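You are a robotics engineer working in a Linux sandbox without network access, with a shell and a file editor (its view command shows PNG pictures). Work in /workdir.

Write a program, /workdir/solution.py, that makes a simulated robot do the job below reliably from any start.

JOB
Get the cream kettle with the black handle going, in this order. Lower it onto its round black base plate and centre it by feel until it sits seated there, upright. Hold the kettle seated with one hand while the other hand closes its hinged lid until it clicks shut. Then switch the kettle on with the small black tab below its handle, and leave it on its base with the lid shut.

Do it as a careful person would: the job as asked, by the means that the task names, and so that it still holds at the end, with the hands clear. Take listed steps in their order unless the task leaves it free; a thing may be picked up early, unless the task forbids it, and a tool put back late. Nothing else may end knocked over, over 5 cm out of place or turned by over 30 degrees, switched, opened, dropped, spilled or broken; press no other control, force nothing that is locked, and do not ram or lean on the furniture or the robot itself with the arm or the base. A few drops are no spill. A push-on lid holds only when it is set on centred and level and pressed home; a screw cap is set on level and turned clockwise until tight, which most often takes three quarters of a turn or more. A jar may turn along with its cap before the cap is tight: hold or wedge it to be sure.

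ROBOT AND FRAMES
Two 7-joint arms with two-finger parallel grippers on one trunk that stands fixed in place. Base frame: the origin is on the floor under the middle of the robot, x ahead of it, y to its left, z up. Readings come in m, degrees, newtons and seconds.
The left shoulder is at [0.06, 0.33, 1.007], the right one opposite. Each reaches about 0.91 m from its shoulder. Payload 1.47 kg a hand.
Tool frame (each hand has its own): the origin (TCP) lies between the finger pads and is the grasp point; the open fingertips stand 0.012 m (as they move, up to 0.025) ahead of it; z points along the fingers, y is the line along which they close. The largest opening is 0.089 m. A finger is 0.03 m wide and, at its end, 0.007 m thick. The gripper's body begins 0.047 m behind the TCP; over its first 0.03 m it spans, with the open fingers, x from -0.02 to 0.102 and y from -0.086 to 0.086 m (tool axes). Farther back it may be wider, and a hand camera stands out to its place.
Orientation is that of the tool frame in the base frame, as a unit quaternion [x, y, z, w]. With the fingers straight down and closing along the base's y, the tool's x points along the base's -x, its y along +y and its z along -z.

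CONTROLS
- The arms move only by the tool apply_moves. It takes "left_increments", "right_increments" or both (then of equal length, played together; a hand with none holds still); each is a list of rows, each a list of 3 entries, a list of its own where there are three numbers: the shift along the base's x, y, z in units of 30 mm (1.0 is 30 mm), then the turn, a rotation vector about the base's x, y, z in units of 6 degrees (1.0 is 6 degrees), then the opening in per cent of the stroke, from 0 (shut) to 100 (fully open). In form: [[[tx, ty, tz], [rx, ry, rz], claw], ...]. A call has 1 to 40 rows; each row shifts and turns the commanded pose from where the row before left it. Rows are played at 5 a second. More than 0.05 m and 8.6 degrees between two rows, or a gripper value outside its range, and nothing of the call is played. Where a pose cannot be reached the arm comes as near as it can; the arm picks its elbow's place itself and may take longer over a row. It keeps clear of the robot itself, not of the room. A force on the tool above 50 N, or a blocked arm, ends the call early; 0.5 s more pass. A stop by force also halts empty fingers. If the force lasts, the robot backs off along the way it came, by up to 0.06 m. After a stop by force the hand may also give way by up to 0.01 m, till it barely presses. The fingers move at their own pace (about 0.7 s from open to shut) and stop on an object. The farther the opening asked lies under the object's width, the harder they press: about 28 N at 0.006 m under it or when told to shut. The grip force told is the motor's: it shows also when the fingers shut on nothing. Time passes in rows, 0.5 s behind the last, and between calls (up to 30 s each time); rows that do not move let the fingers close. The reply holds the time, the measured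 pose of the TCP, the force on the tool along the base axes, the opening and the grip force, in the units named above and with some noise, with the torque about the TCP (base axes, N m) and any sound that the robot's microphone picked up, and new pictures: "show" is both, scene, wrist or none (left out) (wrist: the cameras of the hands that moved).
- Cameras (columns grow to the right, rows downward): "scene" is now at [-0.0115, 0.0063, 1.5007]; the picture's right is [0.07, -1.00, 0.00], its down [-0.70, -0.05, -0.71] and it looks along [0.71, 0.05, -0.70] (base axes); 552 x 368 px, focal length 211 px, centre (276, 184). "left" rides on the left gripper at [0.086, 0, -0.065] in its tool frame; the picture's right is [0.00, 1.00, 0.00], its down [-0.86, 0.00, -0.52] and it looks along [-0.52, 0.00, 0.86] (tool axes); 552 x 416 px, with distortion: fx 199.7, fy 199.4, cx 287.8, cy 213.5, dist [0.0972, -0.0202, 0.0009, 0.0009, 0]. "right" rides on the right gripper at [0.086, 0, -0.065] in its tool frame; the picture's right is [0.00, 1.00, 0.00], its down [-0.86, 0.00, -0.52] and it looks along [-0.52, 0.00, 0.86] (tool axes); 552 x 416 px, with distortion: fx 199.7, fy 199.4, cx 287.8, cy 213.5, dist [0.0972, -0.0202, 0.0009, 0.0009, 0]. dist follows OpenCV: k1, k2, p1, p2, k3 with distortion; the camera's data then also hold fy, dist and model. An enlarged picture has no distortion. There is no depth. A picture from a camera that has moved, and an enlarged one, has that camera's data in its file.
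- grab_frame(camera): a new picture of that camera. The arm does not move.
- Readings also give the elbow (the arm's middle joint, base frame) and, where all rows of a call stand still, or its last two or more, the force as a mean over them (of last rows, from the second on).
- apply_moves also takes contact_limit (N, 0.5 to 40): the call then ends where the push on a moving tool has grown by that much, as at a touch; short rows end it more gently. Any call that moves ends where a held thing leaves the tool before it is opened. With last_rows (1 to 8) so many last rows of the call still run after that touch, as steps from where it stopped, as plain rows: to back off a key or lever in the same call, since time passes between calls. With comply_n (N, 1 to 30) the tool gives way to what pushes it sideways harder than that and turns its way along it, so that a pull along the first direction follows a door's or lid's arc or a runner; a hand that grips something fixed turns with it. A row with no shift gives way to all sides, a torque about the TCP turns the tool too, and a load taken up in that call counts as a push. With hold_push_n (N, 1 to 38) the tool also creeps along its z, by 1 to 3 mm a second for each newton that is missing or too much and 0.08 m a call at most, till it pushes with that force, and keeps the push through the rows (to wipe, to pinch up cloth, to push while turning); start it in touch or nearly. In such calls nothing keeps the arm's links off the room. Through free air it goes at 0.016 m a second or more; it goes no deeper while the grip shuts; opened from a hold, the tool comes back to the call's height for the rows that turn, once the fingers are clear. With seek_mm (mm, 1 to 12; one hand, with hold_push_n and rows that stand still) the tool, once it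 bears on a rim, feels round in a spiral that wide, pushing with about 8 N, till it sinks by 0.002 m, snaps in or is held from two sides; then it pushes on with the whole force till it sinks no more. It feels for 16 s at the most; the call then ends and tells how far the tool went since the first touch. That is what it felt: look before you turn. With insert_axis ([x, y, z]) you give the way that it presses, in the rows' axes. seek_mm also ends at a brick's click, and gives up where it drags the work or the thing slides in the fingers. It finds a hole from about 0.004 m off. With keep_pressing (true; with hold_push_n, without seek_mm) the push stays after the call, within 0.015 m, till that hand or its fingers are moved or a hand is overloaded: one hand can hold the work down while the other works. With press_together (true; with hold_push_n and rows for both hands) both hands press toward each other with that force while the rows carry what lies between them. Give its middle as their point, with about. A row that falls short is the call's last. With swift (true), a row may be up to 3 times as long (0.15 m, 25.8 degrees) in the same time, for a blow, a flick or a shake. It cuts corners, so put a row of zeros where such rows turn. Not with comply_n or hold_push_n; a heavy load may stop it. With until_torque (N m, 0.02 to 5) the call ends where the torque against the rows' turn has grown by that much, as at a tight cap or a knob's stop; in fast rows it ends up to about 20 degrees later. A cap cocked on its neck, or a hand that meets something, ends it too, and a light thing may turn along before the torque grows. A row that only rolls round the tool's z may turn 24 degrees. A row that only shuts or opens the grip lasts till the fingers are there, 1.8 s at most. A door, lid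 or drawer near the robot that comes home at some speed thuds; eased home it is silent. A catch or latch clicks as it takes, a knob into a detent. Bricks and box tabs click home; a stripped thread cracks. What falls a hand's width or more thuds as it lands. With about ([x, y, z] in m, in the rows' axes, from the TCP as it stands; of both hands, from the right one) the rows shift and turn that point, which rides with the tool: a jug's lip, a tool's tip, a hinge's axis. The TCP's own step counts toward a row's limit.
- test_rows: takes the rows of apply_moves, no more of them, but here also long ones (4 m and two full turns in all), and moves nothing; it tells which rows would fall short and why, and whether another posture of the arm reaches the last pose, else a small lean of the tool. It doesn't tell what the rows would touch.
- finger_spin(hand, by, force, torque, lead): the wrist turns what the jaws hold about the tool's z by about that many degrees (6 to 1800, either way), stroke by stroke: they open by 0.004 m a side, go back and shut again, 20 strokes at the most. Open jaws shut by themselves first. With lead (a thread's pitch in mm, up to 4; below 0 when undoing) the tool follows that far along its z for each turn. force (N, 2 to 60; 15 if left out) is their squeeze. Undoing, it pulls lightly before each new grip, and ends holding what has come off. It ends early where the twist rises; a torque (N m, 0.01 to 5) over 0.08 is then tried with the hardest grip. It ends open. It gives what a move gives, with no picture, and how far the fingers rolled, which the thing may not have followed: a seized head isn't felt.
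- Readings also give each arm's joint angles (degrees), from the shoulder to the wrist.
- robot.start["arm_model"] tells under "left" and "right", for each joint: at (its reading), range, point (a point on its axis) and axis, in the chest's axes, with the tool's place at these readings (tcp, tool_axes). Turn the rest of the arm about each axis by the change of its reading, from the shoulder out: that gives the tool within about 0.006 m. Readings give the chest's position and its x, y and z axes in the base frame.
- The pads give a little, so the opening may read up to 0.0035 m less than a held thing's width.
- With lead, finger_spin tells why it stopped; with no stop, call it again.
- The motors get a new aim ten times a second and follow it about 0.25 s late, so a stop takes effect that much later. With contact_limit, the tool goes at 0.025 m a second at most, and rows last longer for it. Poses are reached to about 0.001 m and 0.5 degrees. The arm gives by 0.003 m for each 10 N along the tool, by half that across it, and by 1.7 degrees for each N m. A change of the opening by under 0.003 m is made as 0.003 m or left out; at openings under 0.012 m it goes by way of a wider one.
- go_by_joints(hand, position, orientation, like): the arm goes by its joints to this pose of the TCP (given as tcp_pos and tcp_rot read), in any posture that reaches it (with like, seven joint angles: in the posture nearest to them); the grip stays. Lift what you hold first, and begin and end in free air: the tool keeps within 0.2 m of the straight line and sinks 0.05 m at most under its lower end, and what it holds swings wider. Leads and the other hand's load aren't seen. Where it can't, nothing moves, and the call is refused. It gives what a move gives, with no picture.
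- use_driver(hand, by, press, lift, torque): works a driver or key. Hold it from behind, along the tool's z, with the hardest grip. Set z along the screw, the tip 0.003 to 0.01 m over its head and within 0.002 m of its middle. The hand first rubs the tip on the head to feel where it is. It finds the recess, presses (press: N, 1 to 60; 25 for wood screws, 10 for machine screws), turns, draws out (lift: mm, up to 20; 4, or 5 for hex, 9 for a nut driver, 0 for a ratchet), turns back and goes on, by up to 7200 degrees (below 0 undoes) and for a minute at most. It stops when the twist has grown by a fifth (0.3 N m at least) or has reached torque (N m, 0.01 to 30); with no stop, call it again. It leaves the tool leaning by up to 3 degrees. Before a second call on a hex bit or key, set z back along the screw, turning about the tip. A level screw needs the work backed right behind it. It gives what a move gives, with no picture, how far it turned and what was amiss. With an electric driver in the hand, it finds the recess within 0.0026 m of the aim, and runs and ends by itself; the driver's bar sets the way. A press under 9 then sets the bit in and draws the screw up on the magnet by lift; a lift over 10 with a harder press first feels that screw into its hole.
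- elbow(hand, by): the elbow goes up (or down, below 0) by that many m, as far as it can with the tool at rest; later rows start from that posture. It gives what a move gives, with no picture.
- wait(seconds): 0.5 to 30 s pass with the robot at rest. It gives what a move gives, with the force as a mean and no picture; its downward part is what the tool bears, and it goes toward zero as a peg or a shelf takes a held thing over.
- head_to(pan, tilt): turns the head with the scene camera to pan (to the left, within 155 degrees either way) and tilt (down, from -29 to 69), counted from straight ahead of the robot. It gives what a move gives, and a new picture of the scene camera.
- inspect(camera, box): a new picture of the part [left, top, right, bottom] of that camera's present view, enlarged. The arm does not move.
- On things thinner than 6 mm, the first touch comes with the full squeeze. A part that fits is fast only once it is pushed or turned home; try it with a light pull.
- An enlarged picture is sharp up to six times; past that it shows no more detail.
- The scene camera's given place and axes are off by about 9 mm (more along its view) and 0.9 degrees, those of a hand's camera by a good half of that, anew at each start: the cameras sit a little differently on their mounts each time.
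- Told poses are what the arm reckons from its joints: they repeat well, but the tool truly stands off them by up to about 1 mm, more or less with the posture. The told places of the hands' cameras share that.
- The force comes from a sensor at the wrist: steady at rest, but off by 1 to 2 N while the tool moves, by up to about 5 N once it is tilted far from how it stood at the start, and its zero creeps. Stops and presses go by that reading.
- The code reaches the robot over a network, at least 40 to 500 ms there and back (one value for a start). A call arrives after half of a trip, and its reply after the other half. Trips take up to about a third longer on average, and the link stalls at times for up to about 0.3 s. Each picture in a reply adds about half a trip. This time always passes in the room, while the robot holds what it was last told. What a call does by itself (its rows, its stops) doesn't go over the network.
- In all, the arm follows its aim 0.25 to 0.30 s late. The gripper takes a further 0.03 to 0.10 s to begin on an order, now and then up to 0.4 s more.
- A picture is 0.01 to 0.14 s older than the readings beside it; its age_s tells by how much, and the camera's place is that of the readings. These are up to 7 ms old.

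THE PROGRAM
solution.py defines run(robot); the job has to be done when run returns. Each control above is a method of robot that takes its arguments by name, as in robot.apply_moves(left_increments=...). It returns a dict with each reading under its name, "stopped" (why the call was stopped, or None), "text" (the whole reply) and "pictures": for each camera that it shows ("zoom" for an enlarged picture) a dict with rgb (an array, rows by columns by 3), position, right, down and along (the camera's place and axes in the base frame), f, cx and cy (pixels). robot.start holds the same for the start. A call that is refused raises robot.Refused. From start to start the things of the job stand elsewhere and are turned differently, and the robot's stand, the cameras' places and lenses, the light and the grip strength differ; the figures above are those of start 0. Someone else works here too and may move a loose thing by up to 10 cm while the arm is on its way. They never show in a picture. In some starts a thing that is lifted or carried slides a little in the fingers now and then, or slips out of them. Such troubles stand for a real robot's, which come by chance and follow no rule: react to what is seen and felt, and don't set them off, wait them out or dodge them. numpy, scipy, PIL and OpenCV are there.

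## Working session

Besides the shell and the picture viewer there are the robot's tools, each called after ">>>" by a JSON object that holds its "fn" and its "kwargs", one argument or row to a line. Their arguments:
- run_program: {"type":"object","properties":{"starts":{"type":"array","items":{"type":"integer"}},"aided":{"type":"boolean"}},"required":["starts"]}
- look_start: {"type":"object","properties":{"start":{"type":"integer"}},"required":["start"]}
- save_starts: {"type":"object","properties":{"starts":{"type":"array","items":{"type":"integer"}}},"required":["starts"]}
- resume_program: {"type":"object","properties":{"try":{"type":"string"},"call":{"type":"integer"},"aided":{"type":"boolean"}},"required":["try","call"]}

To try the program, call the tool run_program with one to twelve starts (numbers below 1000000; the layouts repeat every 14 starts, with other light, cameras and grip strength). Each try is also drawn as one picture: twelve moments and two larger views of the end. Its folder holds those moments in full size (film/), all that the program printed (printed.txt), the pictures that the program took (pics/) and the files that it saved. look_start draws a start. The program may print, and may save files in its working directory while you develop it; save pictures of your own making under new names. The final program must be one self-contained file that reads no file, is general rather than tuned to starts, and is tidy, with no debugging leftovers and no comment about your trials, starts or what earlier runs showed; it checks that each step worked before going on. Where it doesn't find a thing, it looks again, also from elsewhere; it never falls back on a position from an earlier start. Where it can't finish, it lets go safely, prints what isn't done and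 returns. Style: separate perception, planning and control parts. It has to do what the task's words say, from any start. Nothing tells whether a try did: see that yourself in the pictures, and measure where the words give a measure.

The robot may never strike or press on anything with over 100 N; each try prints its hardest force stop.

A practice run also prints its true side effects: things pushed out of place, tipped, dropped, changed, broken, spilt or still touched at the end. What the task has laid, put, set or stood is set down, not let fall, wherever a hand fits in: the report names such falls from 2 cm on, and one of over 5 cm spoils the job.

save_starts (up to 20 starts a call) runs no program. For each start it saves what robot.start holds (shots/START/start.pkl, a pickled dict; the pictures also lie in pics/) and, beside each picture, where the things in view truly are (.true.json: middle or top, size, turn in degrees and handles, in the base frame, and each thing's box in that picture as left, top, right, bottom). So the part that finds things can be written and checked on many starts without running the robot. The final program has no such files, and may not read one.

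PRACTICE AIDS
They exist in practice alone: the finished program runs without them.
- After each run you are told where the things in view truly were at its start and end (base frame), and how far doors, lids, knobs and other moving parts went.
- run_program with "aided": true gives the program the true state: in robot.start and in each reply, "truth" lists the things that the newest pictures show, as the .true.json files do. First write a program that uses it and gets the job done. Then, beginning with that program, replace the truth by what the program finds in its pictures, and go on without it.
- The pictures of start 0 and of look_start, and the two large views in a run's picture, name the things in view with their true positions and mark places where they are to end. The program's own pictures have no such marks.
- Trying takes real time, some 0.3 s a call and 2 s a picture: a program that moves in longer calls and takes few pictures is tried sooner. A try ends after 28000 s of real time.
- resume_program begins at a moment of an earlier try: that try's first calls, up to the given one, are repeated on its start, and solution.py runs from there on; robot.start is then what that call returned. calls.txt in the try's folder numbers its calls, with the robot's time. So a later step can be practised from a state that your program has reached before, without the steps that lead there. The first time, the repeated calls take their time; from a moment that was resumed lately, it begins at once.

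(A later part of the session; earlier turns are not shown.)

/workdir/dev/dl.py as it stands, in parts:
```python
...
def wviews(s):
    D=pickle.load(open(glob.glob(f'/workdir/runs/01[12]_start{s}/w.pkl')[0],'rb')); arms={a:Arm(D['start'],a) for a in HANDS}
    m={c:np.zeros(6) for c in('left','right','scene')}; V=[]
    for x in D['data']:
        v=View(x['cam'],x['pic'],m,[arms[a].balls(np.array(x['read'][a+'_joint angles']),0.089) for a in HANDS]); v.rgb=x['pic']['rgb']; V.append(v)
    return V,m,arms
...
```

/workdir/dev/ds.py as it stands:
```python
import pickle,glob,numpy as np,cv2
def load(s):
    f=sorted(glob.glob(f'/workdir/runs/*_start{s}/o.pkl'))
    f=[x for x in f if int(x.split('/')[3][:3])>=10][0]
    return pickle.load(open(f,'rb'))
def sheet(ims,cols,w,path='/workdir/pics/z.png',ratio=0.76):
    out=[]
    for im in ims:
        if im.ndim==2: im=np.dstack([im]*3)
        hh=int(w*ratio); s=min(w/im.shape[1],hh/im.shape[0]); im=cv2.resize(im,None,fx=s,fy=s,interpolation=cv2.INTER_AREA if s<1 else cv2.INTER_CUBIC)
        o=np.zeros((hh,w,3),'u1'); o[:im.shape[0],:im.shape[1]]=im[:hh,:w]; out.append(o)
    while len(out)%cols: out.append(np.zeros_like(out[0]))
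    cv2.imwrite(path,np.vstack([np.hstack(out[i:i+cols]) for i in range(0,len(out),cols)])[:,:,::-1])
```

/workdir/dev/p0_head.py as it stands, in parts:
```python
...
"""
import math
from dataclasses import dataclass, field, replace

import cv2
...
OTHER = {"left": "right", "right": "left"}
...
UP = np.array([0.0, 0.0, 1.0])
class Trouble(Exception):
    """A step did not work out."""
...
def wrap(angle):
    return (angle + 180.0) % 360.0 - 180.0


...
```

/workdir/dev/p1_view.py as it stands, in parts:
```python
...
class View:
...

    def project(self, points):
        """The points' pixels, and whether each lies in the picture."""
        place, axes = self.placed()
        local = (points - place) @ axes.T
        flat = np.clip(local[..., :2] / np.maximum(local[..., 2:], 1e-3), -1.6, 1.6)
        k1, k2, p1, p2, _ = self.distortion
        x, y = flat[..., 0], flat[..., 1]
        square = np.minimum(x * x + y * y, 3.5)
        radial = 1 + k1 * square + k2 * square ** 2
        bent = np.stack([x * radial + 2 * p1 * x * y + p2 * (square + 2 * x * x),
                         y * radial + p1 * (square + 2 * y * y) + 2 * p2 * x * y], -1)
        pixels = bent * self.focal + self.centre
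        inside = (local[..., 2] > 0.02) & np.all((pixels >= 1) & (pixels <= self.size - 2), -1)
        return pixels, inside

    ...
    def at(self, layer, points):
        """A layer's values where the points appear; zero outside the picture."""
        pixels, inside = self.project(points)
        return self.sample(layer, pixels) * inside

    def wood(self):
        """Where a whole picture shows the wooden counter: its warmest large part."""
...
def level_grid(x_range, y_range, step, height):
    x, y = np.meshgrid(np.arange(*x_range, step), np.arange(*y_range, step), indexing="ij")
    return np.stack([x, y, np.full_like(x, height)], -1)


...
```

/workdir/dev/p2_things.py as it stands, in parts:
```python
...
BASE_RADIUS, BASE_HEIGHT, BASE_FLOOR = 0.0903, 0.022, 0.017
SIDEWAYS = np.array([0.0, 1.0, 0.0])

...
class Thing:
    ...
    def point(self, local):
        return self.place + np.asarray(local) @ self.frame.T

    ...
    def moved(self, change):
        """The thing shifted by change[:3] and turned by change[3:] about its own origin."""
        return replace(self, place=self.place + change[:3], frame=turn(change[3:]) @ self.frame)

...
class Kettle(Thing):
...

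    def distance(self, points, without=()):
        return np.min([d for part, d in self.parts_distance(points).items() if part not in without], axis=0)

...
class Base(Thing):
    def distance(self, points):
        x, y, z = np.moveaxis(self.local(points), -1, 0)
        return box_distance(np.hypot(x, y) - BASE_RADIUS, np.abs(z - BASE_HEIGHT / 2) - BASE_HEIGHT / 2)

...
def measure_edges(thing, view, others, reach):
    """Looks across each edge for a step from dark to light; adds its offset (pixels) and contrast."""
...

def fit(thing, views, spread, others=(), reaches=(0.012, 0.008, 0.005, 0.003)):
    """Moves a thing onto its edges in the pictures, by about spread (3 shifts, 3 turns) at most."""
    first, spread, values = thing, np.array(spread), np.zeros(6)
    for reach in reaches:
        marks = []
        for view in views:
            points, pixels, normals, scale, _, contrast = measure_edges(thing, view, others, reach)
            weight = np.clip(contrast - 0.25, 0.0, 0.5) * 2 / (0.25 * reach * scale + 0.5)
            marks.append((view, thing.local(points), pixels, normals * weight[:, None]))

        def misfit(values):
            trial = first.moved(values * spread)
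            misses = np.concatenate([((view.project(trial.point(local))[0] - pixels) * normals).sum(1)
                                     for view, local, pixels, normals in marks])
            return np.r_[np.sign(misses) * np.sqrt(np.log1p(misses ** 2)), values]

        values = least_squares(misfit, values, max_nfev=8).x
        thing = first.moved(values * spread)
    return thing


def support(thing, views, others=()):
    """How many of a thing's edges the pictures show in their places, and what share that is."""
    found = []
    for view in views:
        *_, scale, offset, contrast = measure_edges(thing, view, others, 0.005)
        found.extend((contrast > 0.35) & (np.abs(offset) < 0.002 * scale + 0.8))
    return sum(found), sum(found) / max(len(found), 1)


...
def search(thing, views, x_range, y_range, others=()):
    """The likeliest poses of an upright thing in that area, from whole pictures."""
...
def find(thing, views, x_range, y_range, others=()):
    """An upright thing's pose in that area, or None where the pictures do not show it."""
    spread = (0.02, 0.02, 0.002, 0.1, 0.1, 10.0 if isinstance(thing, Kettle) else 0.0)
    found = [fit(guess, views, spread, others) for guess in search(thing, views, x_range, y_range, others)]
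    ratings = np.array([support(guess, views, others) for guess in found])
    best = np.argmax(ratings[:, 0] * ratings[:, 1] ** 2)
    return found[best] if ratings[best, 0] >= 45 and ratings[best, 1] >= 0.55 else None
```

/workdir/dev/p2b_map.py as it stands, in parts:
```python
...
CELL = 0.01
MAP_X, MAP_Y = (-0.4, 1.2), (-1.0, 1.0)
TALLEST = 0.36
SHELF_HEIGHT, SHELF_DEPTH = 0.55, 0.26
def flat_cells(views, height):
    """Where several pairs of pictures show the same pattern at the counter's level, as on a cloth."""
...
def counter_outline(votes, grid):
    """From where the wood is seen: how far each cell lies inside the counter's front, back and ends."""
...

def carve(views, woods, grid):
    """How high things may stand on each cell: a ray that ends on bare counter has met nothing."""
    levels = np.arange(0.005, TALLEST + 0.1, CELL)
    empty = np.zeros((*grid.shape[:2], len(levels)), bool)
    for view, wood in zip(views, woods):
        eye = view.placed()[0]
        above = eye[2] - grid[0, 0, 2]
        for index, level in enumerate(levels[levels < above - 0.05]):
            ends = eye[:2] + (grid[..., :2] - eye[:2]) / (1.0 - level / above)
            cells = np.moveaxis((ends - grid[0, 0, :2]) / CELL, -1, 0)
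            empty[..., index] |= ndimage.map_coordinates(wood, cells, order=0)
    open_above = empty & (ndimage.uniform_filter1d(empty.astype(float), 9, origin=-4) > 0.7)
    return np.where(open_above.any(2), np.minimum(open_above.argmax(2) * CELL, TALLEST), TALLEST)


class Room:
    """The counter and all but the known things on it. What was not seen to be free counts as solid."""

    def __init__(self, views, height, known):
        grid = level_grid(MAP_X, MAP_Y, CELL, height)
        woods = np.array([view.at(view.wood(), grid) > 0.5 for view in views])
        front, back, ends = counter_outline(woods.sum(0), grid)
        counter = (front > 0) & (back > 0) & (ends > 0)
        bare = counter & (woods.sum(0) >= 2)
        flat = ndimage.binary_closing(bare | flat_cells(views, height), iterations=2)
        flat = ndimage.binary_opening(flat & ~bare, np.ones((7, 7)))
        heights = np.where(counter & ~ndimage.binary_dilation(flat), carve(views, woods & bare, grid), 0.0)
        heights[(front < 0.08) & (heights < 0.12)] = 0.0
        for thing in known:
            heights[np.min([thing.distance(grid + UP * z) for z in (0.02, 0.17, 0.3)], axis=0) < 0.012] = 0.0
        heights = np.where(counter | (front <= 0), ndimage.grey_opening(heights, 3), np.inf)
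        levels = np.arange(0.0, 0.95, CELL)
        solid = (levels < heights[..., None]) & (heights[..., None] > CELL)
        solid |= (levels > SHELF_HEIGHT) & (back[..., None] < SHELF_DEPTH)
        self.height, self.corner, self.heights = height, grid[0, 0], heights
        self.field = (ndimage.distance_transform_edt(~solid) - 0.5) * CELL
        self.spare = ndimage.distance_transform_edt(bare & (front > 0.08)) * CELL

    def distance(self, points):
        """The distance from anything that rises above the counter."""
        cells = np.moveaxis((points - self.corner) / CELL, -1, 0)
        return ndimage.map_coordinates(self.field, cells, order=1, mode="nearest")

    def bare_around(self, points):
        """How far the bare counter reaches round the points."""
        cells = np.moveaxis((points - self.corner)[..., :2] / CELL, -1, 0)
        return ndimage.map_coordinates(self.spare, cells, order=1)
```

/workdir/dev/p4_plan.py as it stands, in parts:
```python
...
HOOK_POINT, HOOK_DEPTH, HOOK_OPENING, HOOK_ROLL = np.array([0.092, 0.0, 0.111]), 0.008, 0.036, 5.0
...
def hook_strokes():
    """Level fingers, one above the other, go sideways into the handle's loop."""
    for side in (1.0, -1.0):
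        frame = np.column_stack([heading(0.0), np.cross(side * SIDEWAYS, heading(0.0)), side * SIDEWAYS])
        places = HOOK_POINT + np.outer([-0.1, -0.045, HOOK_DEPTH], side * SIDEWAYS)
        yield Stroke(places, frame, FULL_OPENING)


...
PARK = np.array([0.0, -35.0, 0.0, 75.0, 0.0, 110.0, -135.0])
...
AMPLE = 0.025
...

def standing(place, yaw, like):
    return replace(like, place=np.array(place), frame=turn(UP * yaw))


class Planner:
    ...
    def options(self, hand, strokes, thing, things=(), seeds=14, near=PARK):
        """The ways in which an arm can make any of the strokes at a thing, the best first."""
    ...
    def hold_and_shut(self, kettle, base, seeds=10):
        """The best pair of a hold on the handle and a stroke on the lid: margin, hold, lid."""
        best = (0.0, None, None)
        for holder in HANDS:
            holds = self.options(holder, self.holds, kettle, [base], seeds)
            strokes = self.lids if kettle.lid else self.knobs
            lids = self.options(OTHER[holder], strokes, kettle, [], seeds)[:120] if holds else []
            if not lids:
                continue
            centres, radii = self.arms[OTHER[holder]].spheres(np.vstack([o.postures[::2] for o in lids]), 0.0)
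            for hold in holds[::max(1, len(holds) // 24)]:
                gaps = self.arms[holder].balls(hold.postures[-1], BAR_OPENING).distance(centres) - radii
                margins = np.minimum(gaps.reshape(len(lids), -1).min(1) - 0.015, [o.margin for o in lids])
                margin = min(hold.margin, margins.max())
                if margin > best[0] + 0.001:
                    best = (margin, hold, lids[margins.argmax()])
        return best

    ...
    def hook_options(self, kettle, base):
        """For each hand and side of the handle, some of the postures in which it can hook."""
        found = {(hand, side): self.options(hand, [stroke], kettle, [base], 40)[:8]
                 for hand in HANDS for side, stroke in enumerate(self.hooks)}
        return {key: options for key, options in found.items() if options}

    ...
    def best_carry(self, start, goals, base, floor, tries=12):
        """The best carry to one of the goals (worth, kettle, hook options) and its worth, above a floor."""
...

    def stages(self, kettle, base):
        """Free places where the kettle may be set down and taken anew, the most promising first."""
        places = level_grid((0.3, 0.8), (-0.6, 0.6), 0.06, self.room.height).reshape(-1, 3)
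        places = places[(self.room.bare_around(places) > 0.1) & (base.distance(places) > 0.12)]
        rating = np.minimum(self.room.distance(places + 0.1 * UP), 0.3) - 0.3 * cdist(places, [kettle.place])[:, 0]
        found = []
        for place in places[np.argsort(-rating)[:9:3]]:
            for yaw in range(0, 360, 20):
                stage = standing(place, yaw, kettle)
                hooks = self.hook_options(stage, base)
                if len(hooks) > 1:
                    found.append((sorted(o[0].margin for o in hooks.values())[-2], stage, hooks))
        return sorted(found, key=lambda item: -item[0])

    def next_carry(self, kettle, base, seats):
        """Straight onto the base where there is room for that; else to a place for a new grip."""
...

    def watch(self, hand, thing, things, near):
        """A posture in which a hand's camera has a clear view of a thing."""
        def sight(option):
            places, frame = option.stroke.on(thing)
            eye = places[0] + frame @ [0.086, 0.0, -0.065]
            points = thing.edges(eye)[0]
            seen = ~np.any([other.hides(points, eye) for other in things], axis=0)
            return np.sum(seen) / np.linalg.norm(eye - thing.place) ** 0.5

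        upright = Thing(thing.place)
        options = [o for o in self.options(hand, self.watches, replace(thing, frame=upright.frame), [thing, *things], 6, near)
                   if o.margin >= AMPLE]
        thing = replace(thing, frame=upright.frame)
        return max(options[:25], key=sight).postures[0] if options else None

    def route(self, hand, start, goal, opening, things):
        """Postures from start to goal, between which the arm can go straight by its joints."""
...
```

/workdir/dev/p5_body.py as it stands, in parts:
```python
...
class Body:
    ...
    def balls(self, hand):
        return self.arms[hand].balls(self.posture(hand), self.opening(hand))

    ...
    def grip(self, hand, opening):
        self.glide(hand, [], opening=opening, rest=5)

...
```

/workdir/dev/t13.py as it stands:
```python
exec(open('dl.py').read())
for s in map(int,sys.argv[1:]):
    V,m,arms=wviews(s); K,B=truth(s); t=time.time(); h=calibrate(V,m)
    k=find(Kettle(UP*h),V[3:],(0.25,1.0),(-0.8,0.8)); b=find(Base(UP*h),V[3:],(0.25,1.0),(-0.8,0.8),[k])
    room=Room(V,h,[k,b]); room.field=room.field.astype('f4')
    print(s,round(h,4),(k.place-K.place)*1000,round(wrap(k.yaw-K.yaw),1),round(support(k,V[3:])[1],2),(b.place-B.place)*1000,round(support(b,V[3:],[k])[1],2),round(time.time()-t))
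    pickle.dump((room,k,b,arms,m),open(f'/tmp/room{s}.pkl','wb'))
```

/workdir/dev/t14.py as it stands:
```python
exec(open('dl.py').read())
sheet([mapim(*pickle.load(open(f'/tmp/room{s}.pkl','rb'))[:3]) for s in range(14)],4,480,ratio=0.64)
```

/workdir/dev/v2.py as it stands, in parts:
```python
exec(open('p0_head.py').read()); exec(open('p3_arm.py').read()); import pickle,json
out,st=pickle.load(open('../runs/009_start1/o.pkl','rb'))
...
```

View /workdir/pics/z.png

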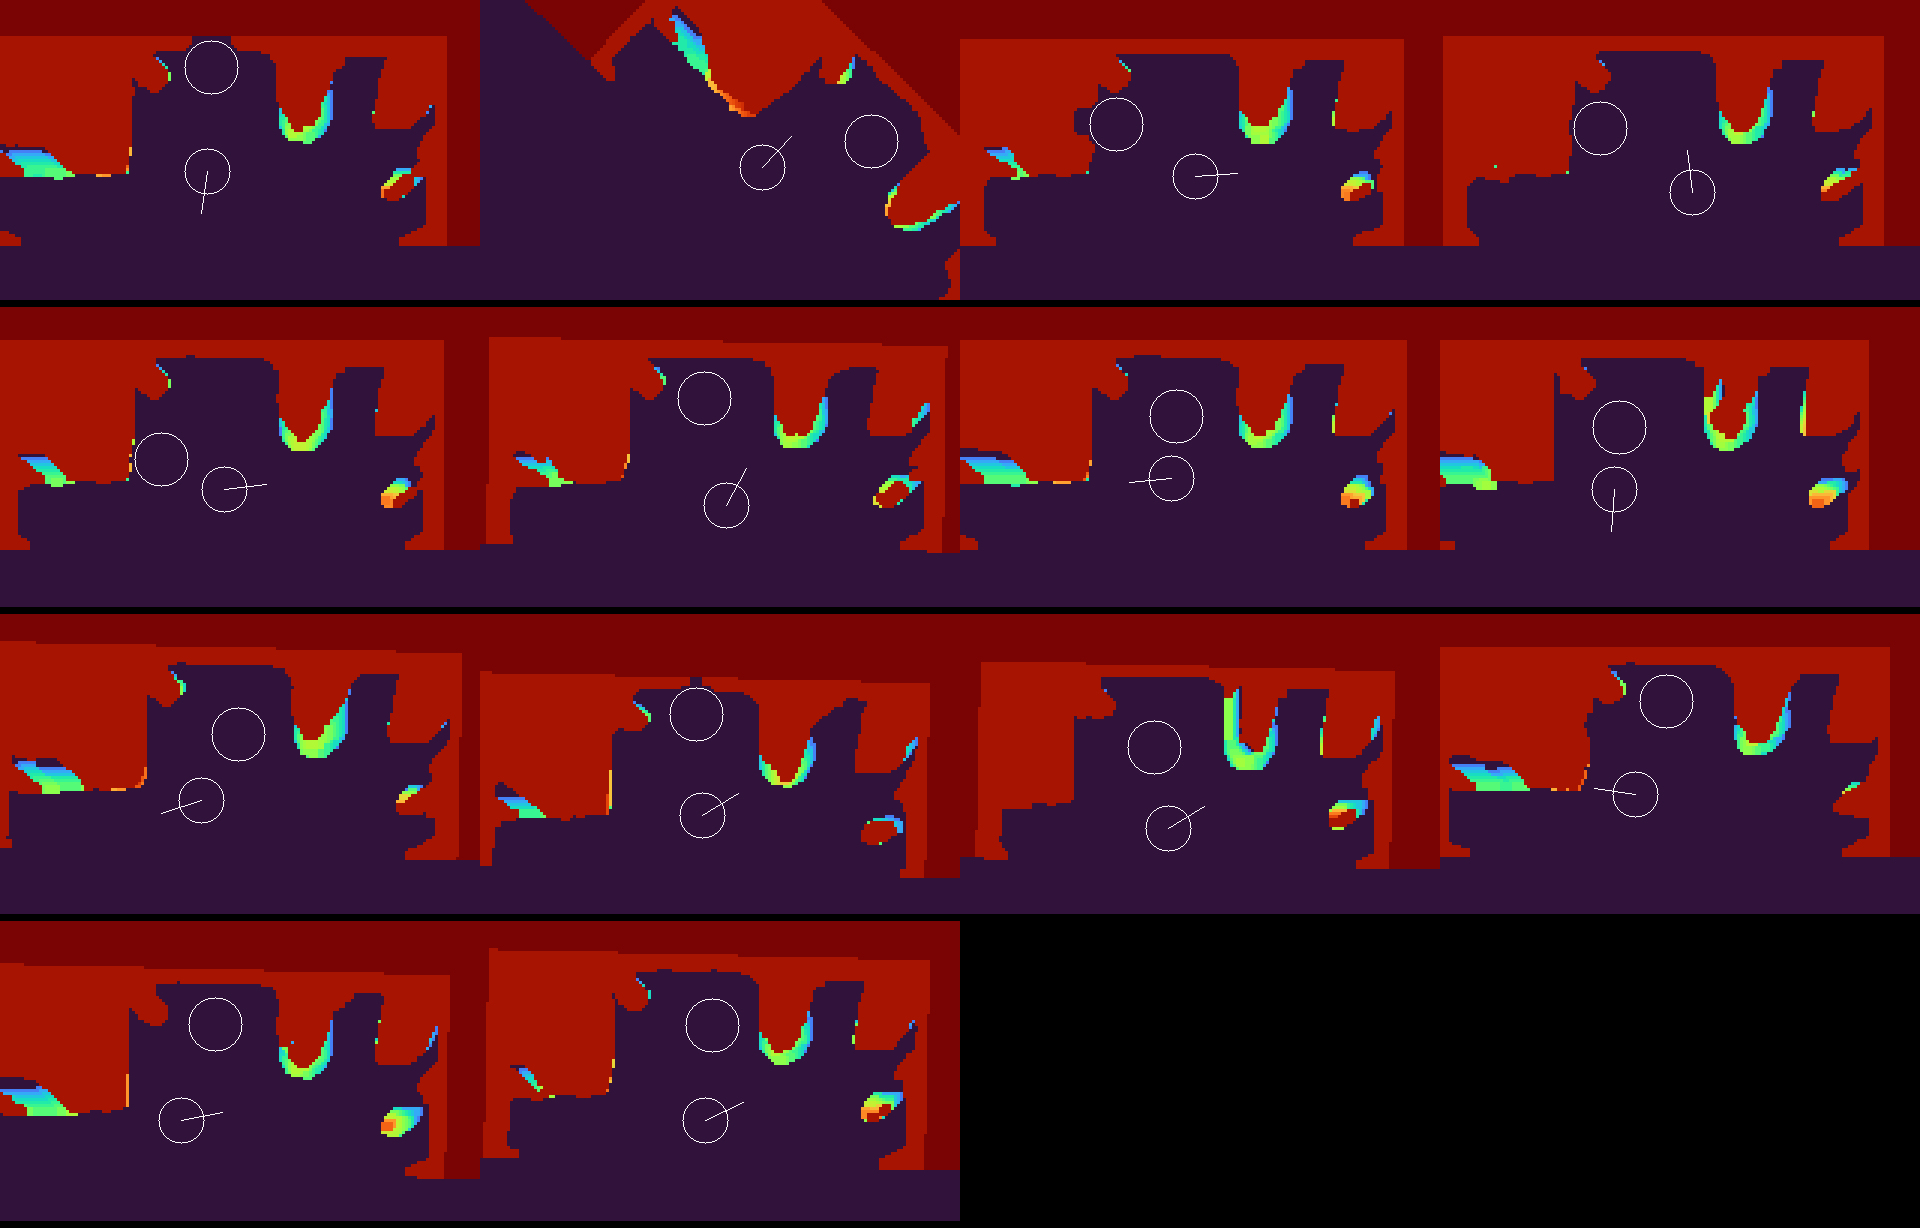

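```bash
cd /workdir/dev; python3 - <<'E'
s=open('p2b_map.py').read()
a=s.index("def carve"); b=s.index("    def distance")
s=s[:a]+'''class Room:
    """The counter and all but the known things on it. What is not seen to be flat counts as tall."""

    def __init__(self, views, height, known):
        grid = level_grid(MAP_X, MAP_Y, CELL, height)
        votes = sum(view.at(view.wood(), grid) > 0.5 for view in views)
        front, back, ends = counter_outline(votes, grid)
        counter = (front > 0) & (back > 0) & (ends > 0)
        bare = counter & (votes >= 2)
        for thing in known:
            bare |= np.min([thing.distance(grid + UP * z) for z in (0.02, 0.17, 0.3)], axis=0) < 0.005
        flat = ndimage.binary_closing(bare | flat_cells(views, height), iterations=2)
        flat = ndimage.binary_dilation(ndimage.binary_opening(flat & ~bare, np.ones((9, 9))), iterations=2)
        tall = ndimage.binary_opening(counter & ~bare & ~flat & (front > 0.08), np.ones((3, 3)))
        tall |= ndimage.binary_closing(tall, iterations=4)
        heights = np.where(counter | (front <= 0), tall * TALLEST, np.inf)
        levels = np.arange(0.0, 0.95, CELL)
        solid = (levels < heights[..., None]) | ((levels > SHELF_HEIGHT) & (back[..., None] < SHELF_DEPTH))
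        self.height, self.corner, self.heights = height, grid[0, 0], heights
        self.field = (ndimage.distance_transform_edt(~solid) - 0.5) * CELL
        self.spare = ndimage.distance_transform_edt(bare & (front > 0.08)) * CELL

'''+s[b:]
open('p2b_map.py','w').write(s)

s=open('p2_things.py').read()
a=s.index("def fit("); b=s.index("def support")
s=s[:a]+'''def fit(things, views, spreads, others=(), reaches=(0.012, 0.008, 0.005, 0.003)):
    """Moves things onto their edges in the pictures, each by about its spread (3 shifts, 3 turns).

    Each picture's camera may be off by a little, too."""
    first, count = things, 6 * len(things)
    scales = np.r_[np.ravel(spreads), np.tile(CAMERA_PLAY, len(views))]
    values = np.zeros(len(scales))

    def unpack(values):
        changes = values * scales
        return ([thing.moved(change) for thing, change in zip(first, changes[:count].reshape(-1, 6))],
                [view.shifted(shift) for view, shift in zip(views, changes[count:].reshape(-1, 3))])

    for reach in reaches:
        (things, shifted), marks = unpack(values), []
        for which, thing in enumerate(things):
            around = [*others, *things[:which], *things[which + 1:]]
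            for index, view in enumerate(shifted):
                points, pixels, normals, scale, _, contrast = measure_edges(thing, view, around, reach)
                weight = np.clip(contrast - 0.25, 0.0, 0.5) * 2 / (0.25 * reach * scale + 0.5)
                marks.append((which, index, thing.local(points), pixels, normals * weight[:, None]))

        def misfit(values):
            things, views = unpack(values)
            misses = np.concatenate([((views[i].project(things[k].point(local))[0] - pixels) * normals).sum(1)
                                     for k, i, local, pixels, normals in marks])
            return np.r_[0.5 * np.sign(misses) * np.sqrt(np.log1p(misses ** 2)), values]

        values = least_squares(misfit, values, max_nfev=6).x
    return unpack(values)


'''+s[b:]
s=s.replace("SIDEWAYS = ","CAMERA_PLAY = (0.0012, 0.0012, 0.003)\nSIDEWAYS = ")
a=s.index("    found = [fit(guess"); 
s=s[:a]+'''    found = [fit([guess], views, [spread], others) for guess in search(thing, views, x_range, y_range, others)]
    ratings = np.array([support(things[0], shifted, others) for things, shifted in found])
    best = np.argmax(ratings[:, 0] * ratings[:, 1] ** 2)
    return found[best][0][0] if ratings[best, 0] >= 45 and ratings[best, 1] >= 0.55 else None
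'''
open('p2_things.py','w').write(s)

s=open('p1_view.py').read()
s=s.replace('''    def project(self''','''    def shifted(self, shift):
        """The same picture, as if its camera had stood elsewhere by that much along its own axes."""
        view = copy(self)
        view.told_place = self.told_place + shift @ self.told_axes
        return view

    def project(self''')
open('p1_view.py','w').write(s)
s=open('p0_head.py').read()
s=s.replace("import math\n","import math\nfrom copy import copy\n")
open('p0_head.py','w').write(s)
s=open('p4_plan.py').read()
s=s.replace("[-0.1, -0.045, HOOK_DEPTH]","[-0.065, -0.03, HOOK_DEPTH]")
open('p4_plan.py','w').write(s)
E
export OMP_NUM_THREADS=1 OPENBLAS_NUM_THREADS=1; (python3 t13.py 0 1 2 3 4 5 6 > a.txt 2>&1 &  python3 t13.py 7 8 9 10 11 12 13 > b.txt 2>&1; wait); cat a.txt b.txt; python3 t14.py
cat > t12.py <<'E'
exec(open('dl.py').read())
for s in map(int,sys.argv[1:]):
    room,K,B,arms,m=pickle.load(open(f'/tmp/room{s}.pkl','rb')); t=time.time(); P=Planner(arms,room)
    seats=list(P.seats(K,B)); print(s,'seats',' '.join(f"{round(k.yaw)}:{round(w*1000)}"+''.join(a[0]+str(b) for a,b in l) for w,k,l in seats),round(time.time()-t,1),'hooks',{k[0][0]+str(k[1]):round(o[0].margin*1000) for k,o in P.hook_options(K,B).items()})
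    try:
        for leg in range(3):
            c=P.next_carry(K,B,seats); r=P.route(c.hook.hand,PARK,c.hook.postures[0],0.036,[K,B,arms[OTHER[c.hook.hand]].balls(PARK,0.089)])
            print('   carry',c.hook.hand,round(c.margin*1000),round(K.yaw),'->',round(c.poses[-1].yaw),c.poses[-1].place,c.hook.postures[0].round(),len(r),round(time.time()-t,1)); K=c.poses[-1]
            if K.place[2]>room.height+0.01: break
    except Trouble as e: print('   ',e,round(time.time()-t,1))
E
cat > all12.sh <<'E'
export OMP_NUM_THREADS=1 OPENBLAS_NUM_THREADS=1; (python3 t12.py 0 1 2 3 4 5 6 > a.txt 2>&1 &  python3 t12.py 7 8 9 10 11 12 13 > b.txt 2>&1; wait); cat a.txt b.txt
E
bash all12.sh
```

```text
0 0.8596 [-1.78  0.69 -1.34] -0.4 0.85 [ 1.36  1.55 -2.53] 0.84 15
1 0.8578 [ 0.76  0.21 -4.9 ] -0.2 0.84 [ 1.75  0.86 -5.15] 0.86 15
2 0.8614 [ 0.31 -0.76 -0.85] -0.5 0.77 [1.94 0.8  0.28] 0.75 16
3 0.8623 [-0.11  1.22 -0.17] 0.2 0.85 [0.58 1.1  1.13] 0.76 16
4 0.8574 [-1.07 -0.75 -4.19] 0.0 0.8 [ 2.08  1.29 -3.68] 0.65 16
5 0.8609 [ 0.51 -0.47 -1.08] 0.4 0.83 [ 3.43  0.79 -0.5 ] 0.91 16
6 0.8556 [ 1.18  1.71 -6.03] 0.5 0.83 [ 3.96  2.62 -6.29] 0.77 16
7 0.859 [-1.58  0.44 -1.6 ] 0.2 0.87 [ 3.08  2.07 -2.84] 0.81 16
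8 0.8583 [-0.19  0.96 -3.33] -0.4 0.84 [ 2.75  1.57 -3.23] 0.84 15
9 0.8581 [ 1.35 -0.69 -3.38] 0.2 0.8 [ 5.85  0.31 -3.28] 0.73 15
10 0.8625 [0.21 0.02 0.84] -0.2 0.83 [2.76 1.23 0.27] 0.8 15
11 0.8608 [ 0.79 -0.55 -0.8 ] 0.1 0.83 [ 3.28 -0.28 -0.37] 0.91 15
12 0.8566 [ 0.18  0.76 -3.74] -0.5 0.84 [ 2.99  0.59 -4.43] 0.83 15
13 0.8625 [1.6  0.95 0.65] -0.2 0.83 [4.52 0.56 1.25] 0.85 16
0 seats -144:25l0 -132:25l0 -120:25l0 -108:19l0r0 1.0 hooks {'l1': 25, 'r1': 25}
   carry left 25 172 -> 180 [0.48 0.06 0.86] [  66.   50.   -7.   75.  -50.  129. -133.] 3 2.8
   carry left 24 180 -> -132 [0.87 0.09 0.87] [-51.   2.  43. 149.  82.  93. 119.] 3 3.0
1 seats 96:5r1 108:25r1 1.0 hooks {'r0': 25}
   carry right 25 -43 -> 140 [ 0.42 -0.36  0.86] [-18.   6.   2. 145. 114.  77. -63.] 3 3.3
   carry right 7 140 -> 108 [ 0.62 -0.51  0.87] [-78. -16.   7. 168.  63. 106. 114.] 3 3.5
2 seats -132:25l0 -120:25l0 -108:25l0r0 -96:25l0r0 -84:25l0r0 -72:25l0r0 -60:24l0r0 2.6 hooks {'l0': 25, 'r0': 25}
   carry left 13 -87 -> -60 [0.68 0.27 0.88] [  58.   20.   14.  125. -106.   85.   55.] 4 4.2
3 seats -132:25l0 -120:25l0 -108:25l0r0 -96:25l0r0 -84:25l0r0 -72:25l0r0 -60:25l0r0 -48:2l0r0 2.9 hooks {'l1': 25}
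   carry left 8 6 -> -180 [0.48 0.06 0.86] [ 17.  20.  -9. 125. 104.  84. -55.] 3 5.3
   carry left 24 -180 -> -120 [0.67 0.26 0.88] [ 42.   1. -50. 149.  83.  95. 119.] 3 5.5
4 seats -168:19l1r1 -156:25l0r1 -144:25l0 -132:25l0 -120:25l0r0 -108:25r0 -96:25l0r0 -84:25l0r0 -72:25l0r0 -60:25l0r0 -48:25l0 -36:25l0r0 5.0 hooks {'l0': 25, 'r0': 25}
   carry right 24 -84 -> -84 [0.59 0.26 0.87] [ -43.   23.  102.  159. -131.   91. -124.] 4 5.6
5 seats -144:25l0 -132:25l0r0 -120:25l0r0 -108:25l0r0 1.6 hooks {'l1': 20, 'r0': 25}
   carry right 25 -29 -> -40 [0.48 0.12 0.86] [ -3.  -2.   4. 153. 116.  77. -64.] 3 4.8
   carry left 24 -40 -> -108 [0.79 0.05 0.88] [ 65.  40.  -4.  92. -73. 105.  44.] 3 5.3
6 seats  0.2 hooks {'l1': 25, 'r1': 25}
    the arms have no room to bring the kettle to its base 1.1
7 seats 168:9l1r1 -144:25l0 -132:25l0 -120:25l0r0 -108:25l0r0 -96:25l0r0 -84:25l0r0 -72:23l0r0 3.1 hooks {'l0': 25, 'l1': 25, 'r1': 25}
   carry left 24 176 -> -144 [0.69 0.2  0.87] [ 15.  22. -51. 131.  65. 122. 112.] 3 3.4
8 seats 132:13l1r1 144:14l1r1 156:25r1 168:25r1 -156:25l0 -144:25l0r0 -132:25l0r0 -120:25l0r0 -108:20l0r0 3.6 hooks {'l1': 20, 'r1': 25}
   carry left 20 108 -> 144 [0.69 0.   0.87] [  34.  -19.   33.  168.  -92.   78. -117.] 3 4.1
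9 seats -144:25l0 -132:24l0r0 -120:25l0r0 -108:3l0r0 1.3 hooks {'l0': 25, 'r0': 5}
   carry left 25 -59 -> -60 [0.42 0.12 0.86] [ 70.  32.   7. 105. -79. 104.  50.] 3 4.7
   carry right 24 -60 -> -120 [0.76 0.07 0.87] [   9.  -11.   46.  158. -152.   60.  -97.] 3 5.1
10 seats 144:0l1r1 156:20l1r1 168:25l1r1 -144:25l0 -132:25l0r0 -120:25r0 -108:25l0r0 -96:21l0r0 3.6 hooks {'l0': 25, 'l1': 23, 'r0': 25}
   carry right 24 -59 -> -108 [0.65 0.15 0.88] [  14.  -22.   47.  165. -147.   56.  -92.] 3 4.3
11 seats -144:25l0 -132:25l0r0 -120:24l0r0 -108:19l0r0 1.4 hooks {'r1': 25}
    the arms have no room to bring the kettle to its base 4.3
12 seats -144:25l0 -132:25l0r0 -120:25r0 -108:6l0r0 1.4 hooks {'l0': 25, 'r0': 25}
   carry right 24 -80 -> -120 [0.75 0.08 0.87] [  34.   14.   42.  139. -116.   85. -122.] 3 1.7
13 seats 120:2l1r1 132:25l1r1 144:25l1r1 156:24r1 -168:25l0 -156:25l0 -144:25l0r0 -132:16l0r0 2.7 hooks {'l0': 25, 'r0': 21}
   carry right 23 -65 -> -144 [0.75 0.02 0.88] [   5.  -25.   46.  167. -152.   54.  -88.] 3 3.3
```

View /workdir/pics/z.png

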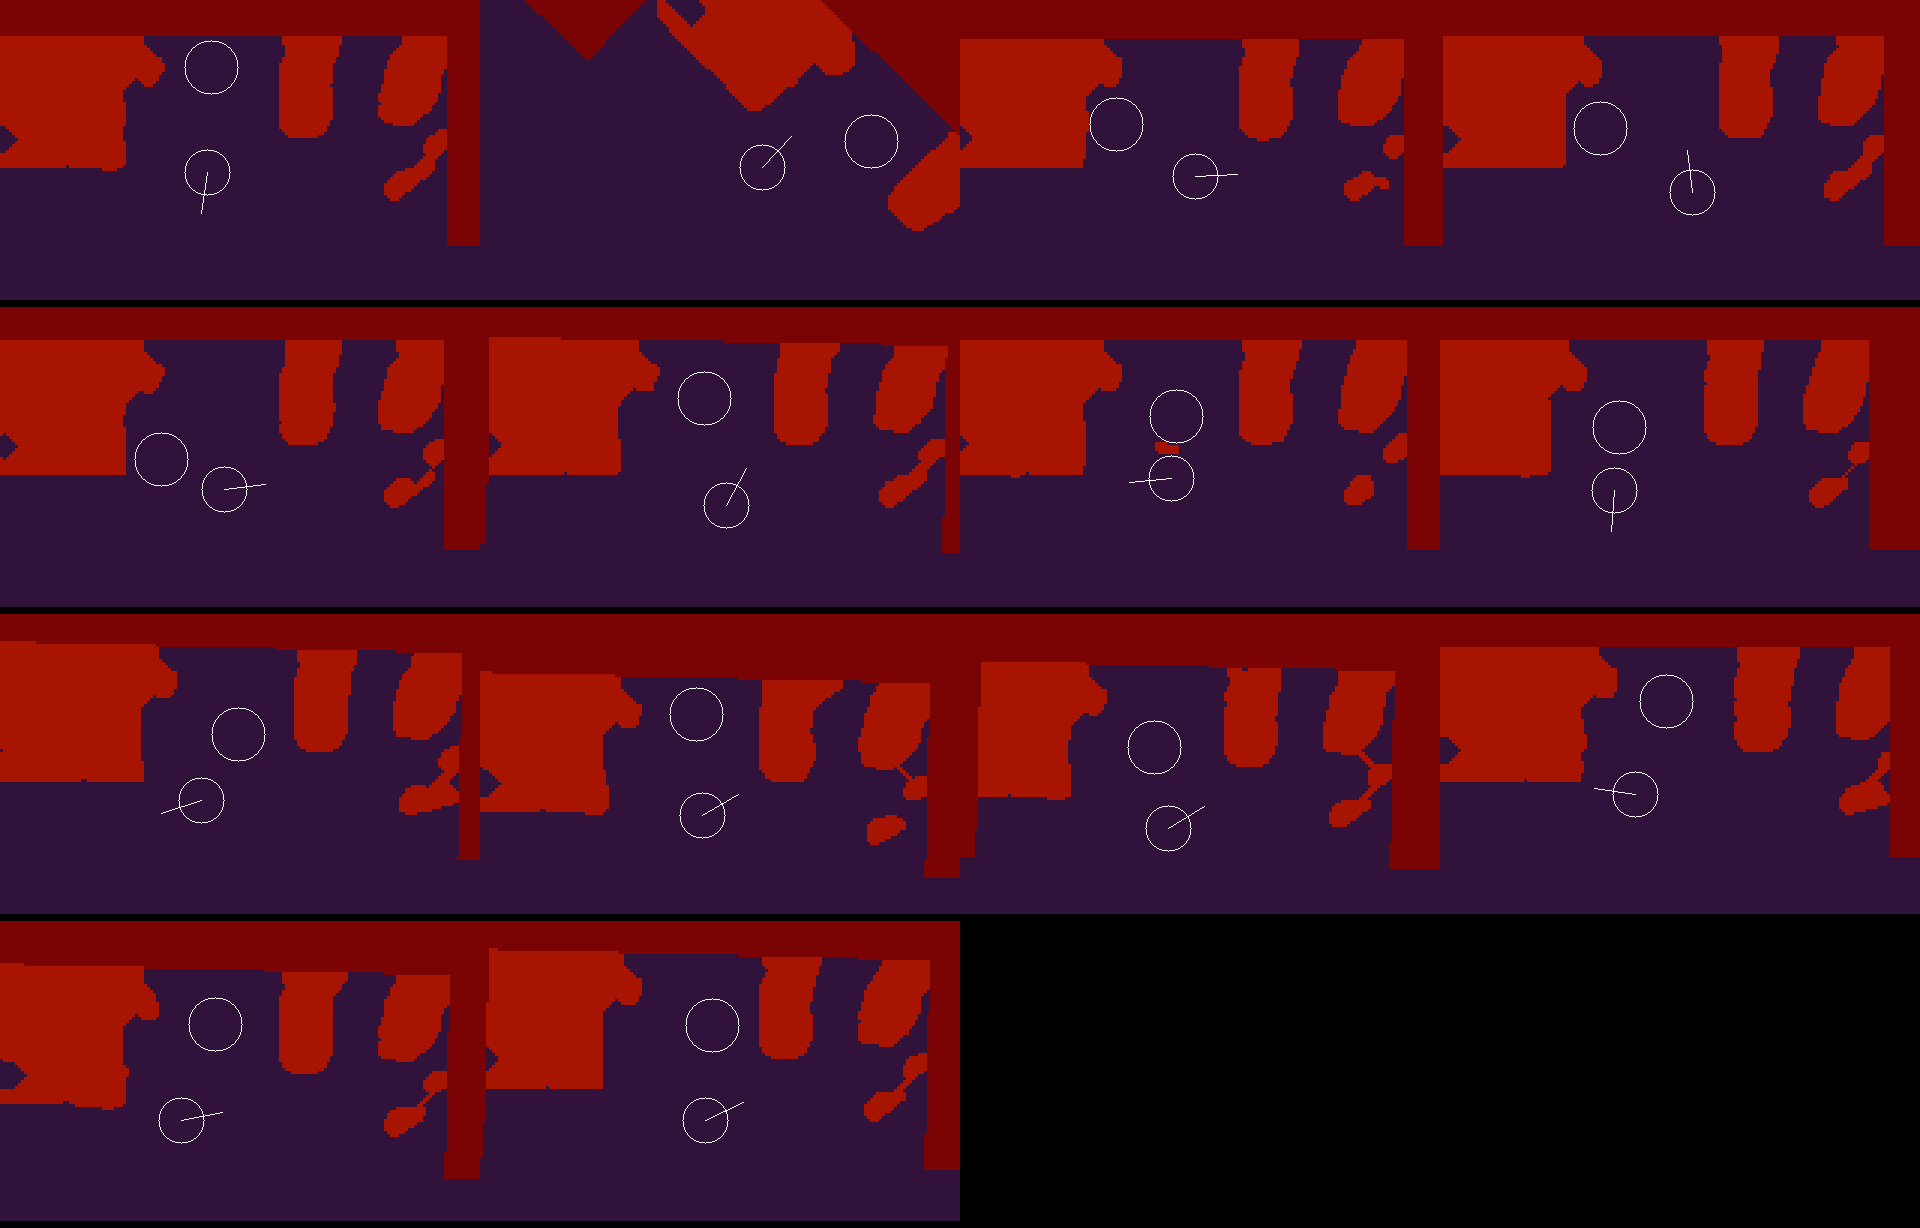

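```bash
cd /workdir/dev; python3 - <<'E'
s=open('p2b_map.py').read()
s=s.replace('''        for thing in known:
            bare |= np.min([thing.distance(grid + UP * z) for z in (0.02, 0.17, 0.3)], axis=0) < 0.005
''','''        from_known = np.min([thing.distance(grid + UP * z) for thing in known for z in (0.02, 0.17, 0.3)], axis=0)
        bare |= from_known < 0.005
''')
s=s.replace('''        tall |= ndimage.binary_closing(tall, iterations=4)
''','''        tall = ndimage.binary_propagation(tall & (from_known > 0.06), mask=tall)
        # The cameras see a little way under what stands on feet, most of all from the front.
        tall = ndimage.binary_dilation(tall | ndimage.binary_closing(tall, iterations=4), np.ones((5, 3)), origin=(1, 0))
''')
open('p2b_map.py','w').write(s)
s=open('p4_plan.py').read()
s=s.replace('''        found = {(hand, side): self.options(hand, [stroke], kettle, [base], 40)[:8]
''','''        found = {(hand, side): varied(self.options(hand, [stroke], kettle, [base], 60), 10)
''')
s=s.replace('''def standing(''','''def varied(options, count):
    """The first so many options whose postures differ clearly."""
    kept = []
    for option in options:
        if len(kept) < count and all(np.abs(option.postures[0] - k.postures[0]).max() > 18.0 for k in kept):
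            kept.append(option)
    return kept


def standing(''')
s=s.replace("for hold in holds[::max(1, len(holds) // 24)]:","for hold in varied(holds, 30):")
a=s.index("    def stages"); b=s.index("    def watch(")
s=s[:a]+'''    def stages(self, kettle, base, seats):
        """Free places where the kettle may be set down and taken anew, the most promising first."""
        places = level_grid((0.3, 0.8), (-0.6, 0.6), 0.03, self.room.height).reshape(-1, 3)
        places = places[(self.room.bare_around(places) > 0.09) & (base.distance(places) > 0.1)]
        rating = np.minimum(self.room.distance(places + 0.1 * UP), 0.3) - 0.3 * cdist(places, [kettle.place])[:, 0]
        chosen, found = [], []
        for place in places[np.argsort(-rating)]:
            if len(chosen) < 5 and all(np.linalg.norm(place - other) > 0.08 for other in chosen):
                chosen.append(place)
        taking, leaving = self.hook_options(kettle, base), {key for *_, hooks in seats for key in hooks}
        for place in chosen:
            for yaw in range(0, 360, 20):
                stage = standing(place, yaw, kettle)
                hooks = self.hook_options(stage, base)
                bound = min(max([hooks[key][0].margin for key in hooks if key in keys], default=0.0)
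                            for keys in (taking, leaving))
                turning = abs(wrap(yaw - kettle.yaw)) + min(abs(wrap(yaw - seat.yaw)) for _, seat, _ in seats)
                if bound > 0:
                    found.append((bound - 2e-5 * turning + self.random.uniform(0.0, 0.002), stage, hooks))
        return sorted(found, key=lambda item: -item[0])

    def next_carry(self, kettle, base, seats):
        """Straight onto the base where there is room for that; else to a place for a new grip."""
        if not seats:
            raise Trouble("the arms have no room to work at the base")
        worth, carry = self.best_carry(kettle, seats, base, -0.005, 30)
        if worth < 0.006:
            worth += 0.005
            for bound, stage, hooks in self.stages(kettle, base, seats)[:40]:
                first = self.best_carry(kettle, [(AMPLE, stage, hooks)], base, worth)
                if first[1] is not None:
                    onward = self.best_carry(stage, seats, base, worth, 5)
                    if onward[1] is not None:
                        worth, carry = min(first[0], onward[0]), first[1]
                if worth > 0.017:
                    break
        if carry is None or carry.margin <= 0:
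            raise Trouble("the arms have no room to bring the kettle to its base")
        return carry

'''+s[b:]
open('p4_plan.py','w').write(s)
E
cat > t15.py <<'E'
exec(open('dl.py').read())
for s in map(int,sys.argv[1:]):
    room,K,B,arms,m=pickle.load(open(f'/tmp/room{s}.pkl','rb')); V,m2,_=wviews(s); m2.update(m)
    room=Room(V,room.height,[K,B]); room.field=room.field.astype('f4'); pickle.dump((room,K,B,arms,m),open(f'/tmp/room{s}.pkl','wb'))
E
python3 t15.py $(seq 0 13); python3 t14.py; bash all12.sh | sed 's/seats.*hooks/hooks/'
```

```text
0 hooks {'l1': 25, 'r1': 25}
   carry right 25 172 -> -160 [0.45 0.   0.86] [ 26.   6.  -0. 143. 120.  73. 116.] 3 4.1
   carry left 20 -160 -> -132 [0.87 0.09 0.87] [ 69. -27. -47. 168. 127.  56. 101.] 3 4.9
1 hooks {'r0': 25}
    the arms have no room to work at the base 0.6
2 hooks {'l0': 25, 'r0': 25}
   carry left 3 -87 -> -60 [0.68 0.27 0.88] [  58.   20.   13.  125. -105.   84.   55.] 3 19.7
3 hooks {'l1': 19}
    the left arm has no free way 6.4
4 hooks {'l0': 25, 'r0': 25}
   carry right 24 -84 -> -84 [0.59 0.26 0.87] [   2.   -8.   58.  156. -121.   69. -110.] 3 3.8
5 hooks {'l1': 10, 'r0': 19}
    the right arm has no free way 12.2
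6 hooks {'l1': 25, 'r1': 25}
   carry left 11 96 -> 156 [0.73 0.07 0.87] [  26.  -15.   22.  167. -123.   69. -110.] 3 1.9
7 hooks {'l0': 14, 'l1': 25, 'r1': 25}
   carry left 14 176 -> -132 [0.69 0.2  0.87] [-105.   49.   78.  137.   33.   77.  143.] 4 3.8
8 hooks {'l1': 20, 'r1': 25}
   carry left 20 108 -> 140 [ 0.54 -0.12  0.86] [  17.  -24.   50.  168.  -89.   70. -117.] 3 5.3
   carry right 23 140 -> 156 [0.69 0.   0.87] [ 59. -24. -48. 166. 137.  56.  96.] 3 5.9
9 hooks {'l0': 18, 'r0': 5}
   carry left 18 -59 -> -80 [0.42 0.21 0.86] [ 75.  32.   2. 106. -78. 102.  49.] 3 3.9
   carry right 24 -80 -> -132 [0.76 0.07 0.87] [  28.   20.   53.  136. -116.   91. -125.] 3 4.4
10 hooks {'l0': 25, 'l1': 23, 'r0': 25}
   carry right 24 -59 -> -108 [0.65 0.15 0.88] [  38.  -17.   21.  166. -149.   61. -100.] 4 2.7
11 hooks {'r1': 17}
    the arms have no room to bring the kettle to its base 4.2
12 hooks {'l0': 25, 'r0': 25}
   carry right 24 -80 -> -132 [0.75 0.08 0.87] [  50.   11.   26.  139. -114.   81. -120.] 3 1.8
13 hooks {'l0': 25, 'r0': 24}
   carry right 24 -65 -> -144 [0.75 0.02 0.88] [  -7.  -32.   60.  166. -151.   50.  -79.] 3 2.3
```

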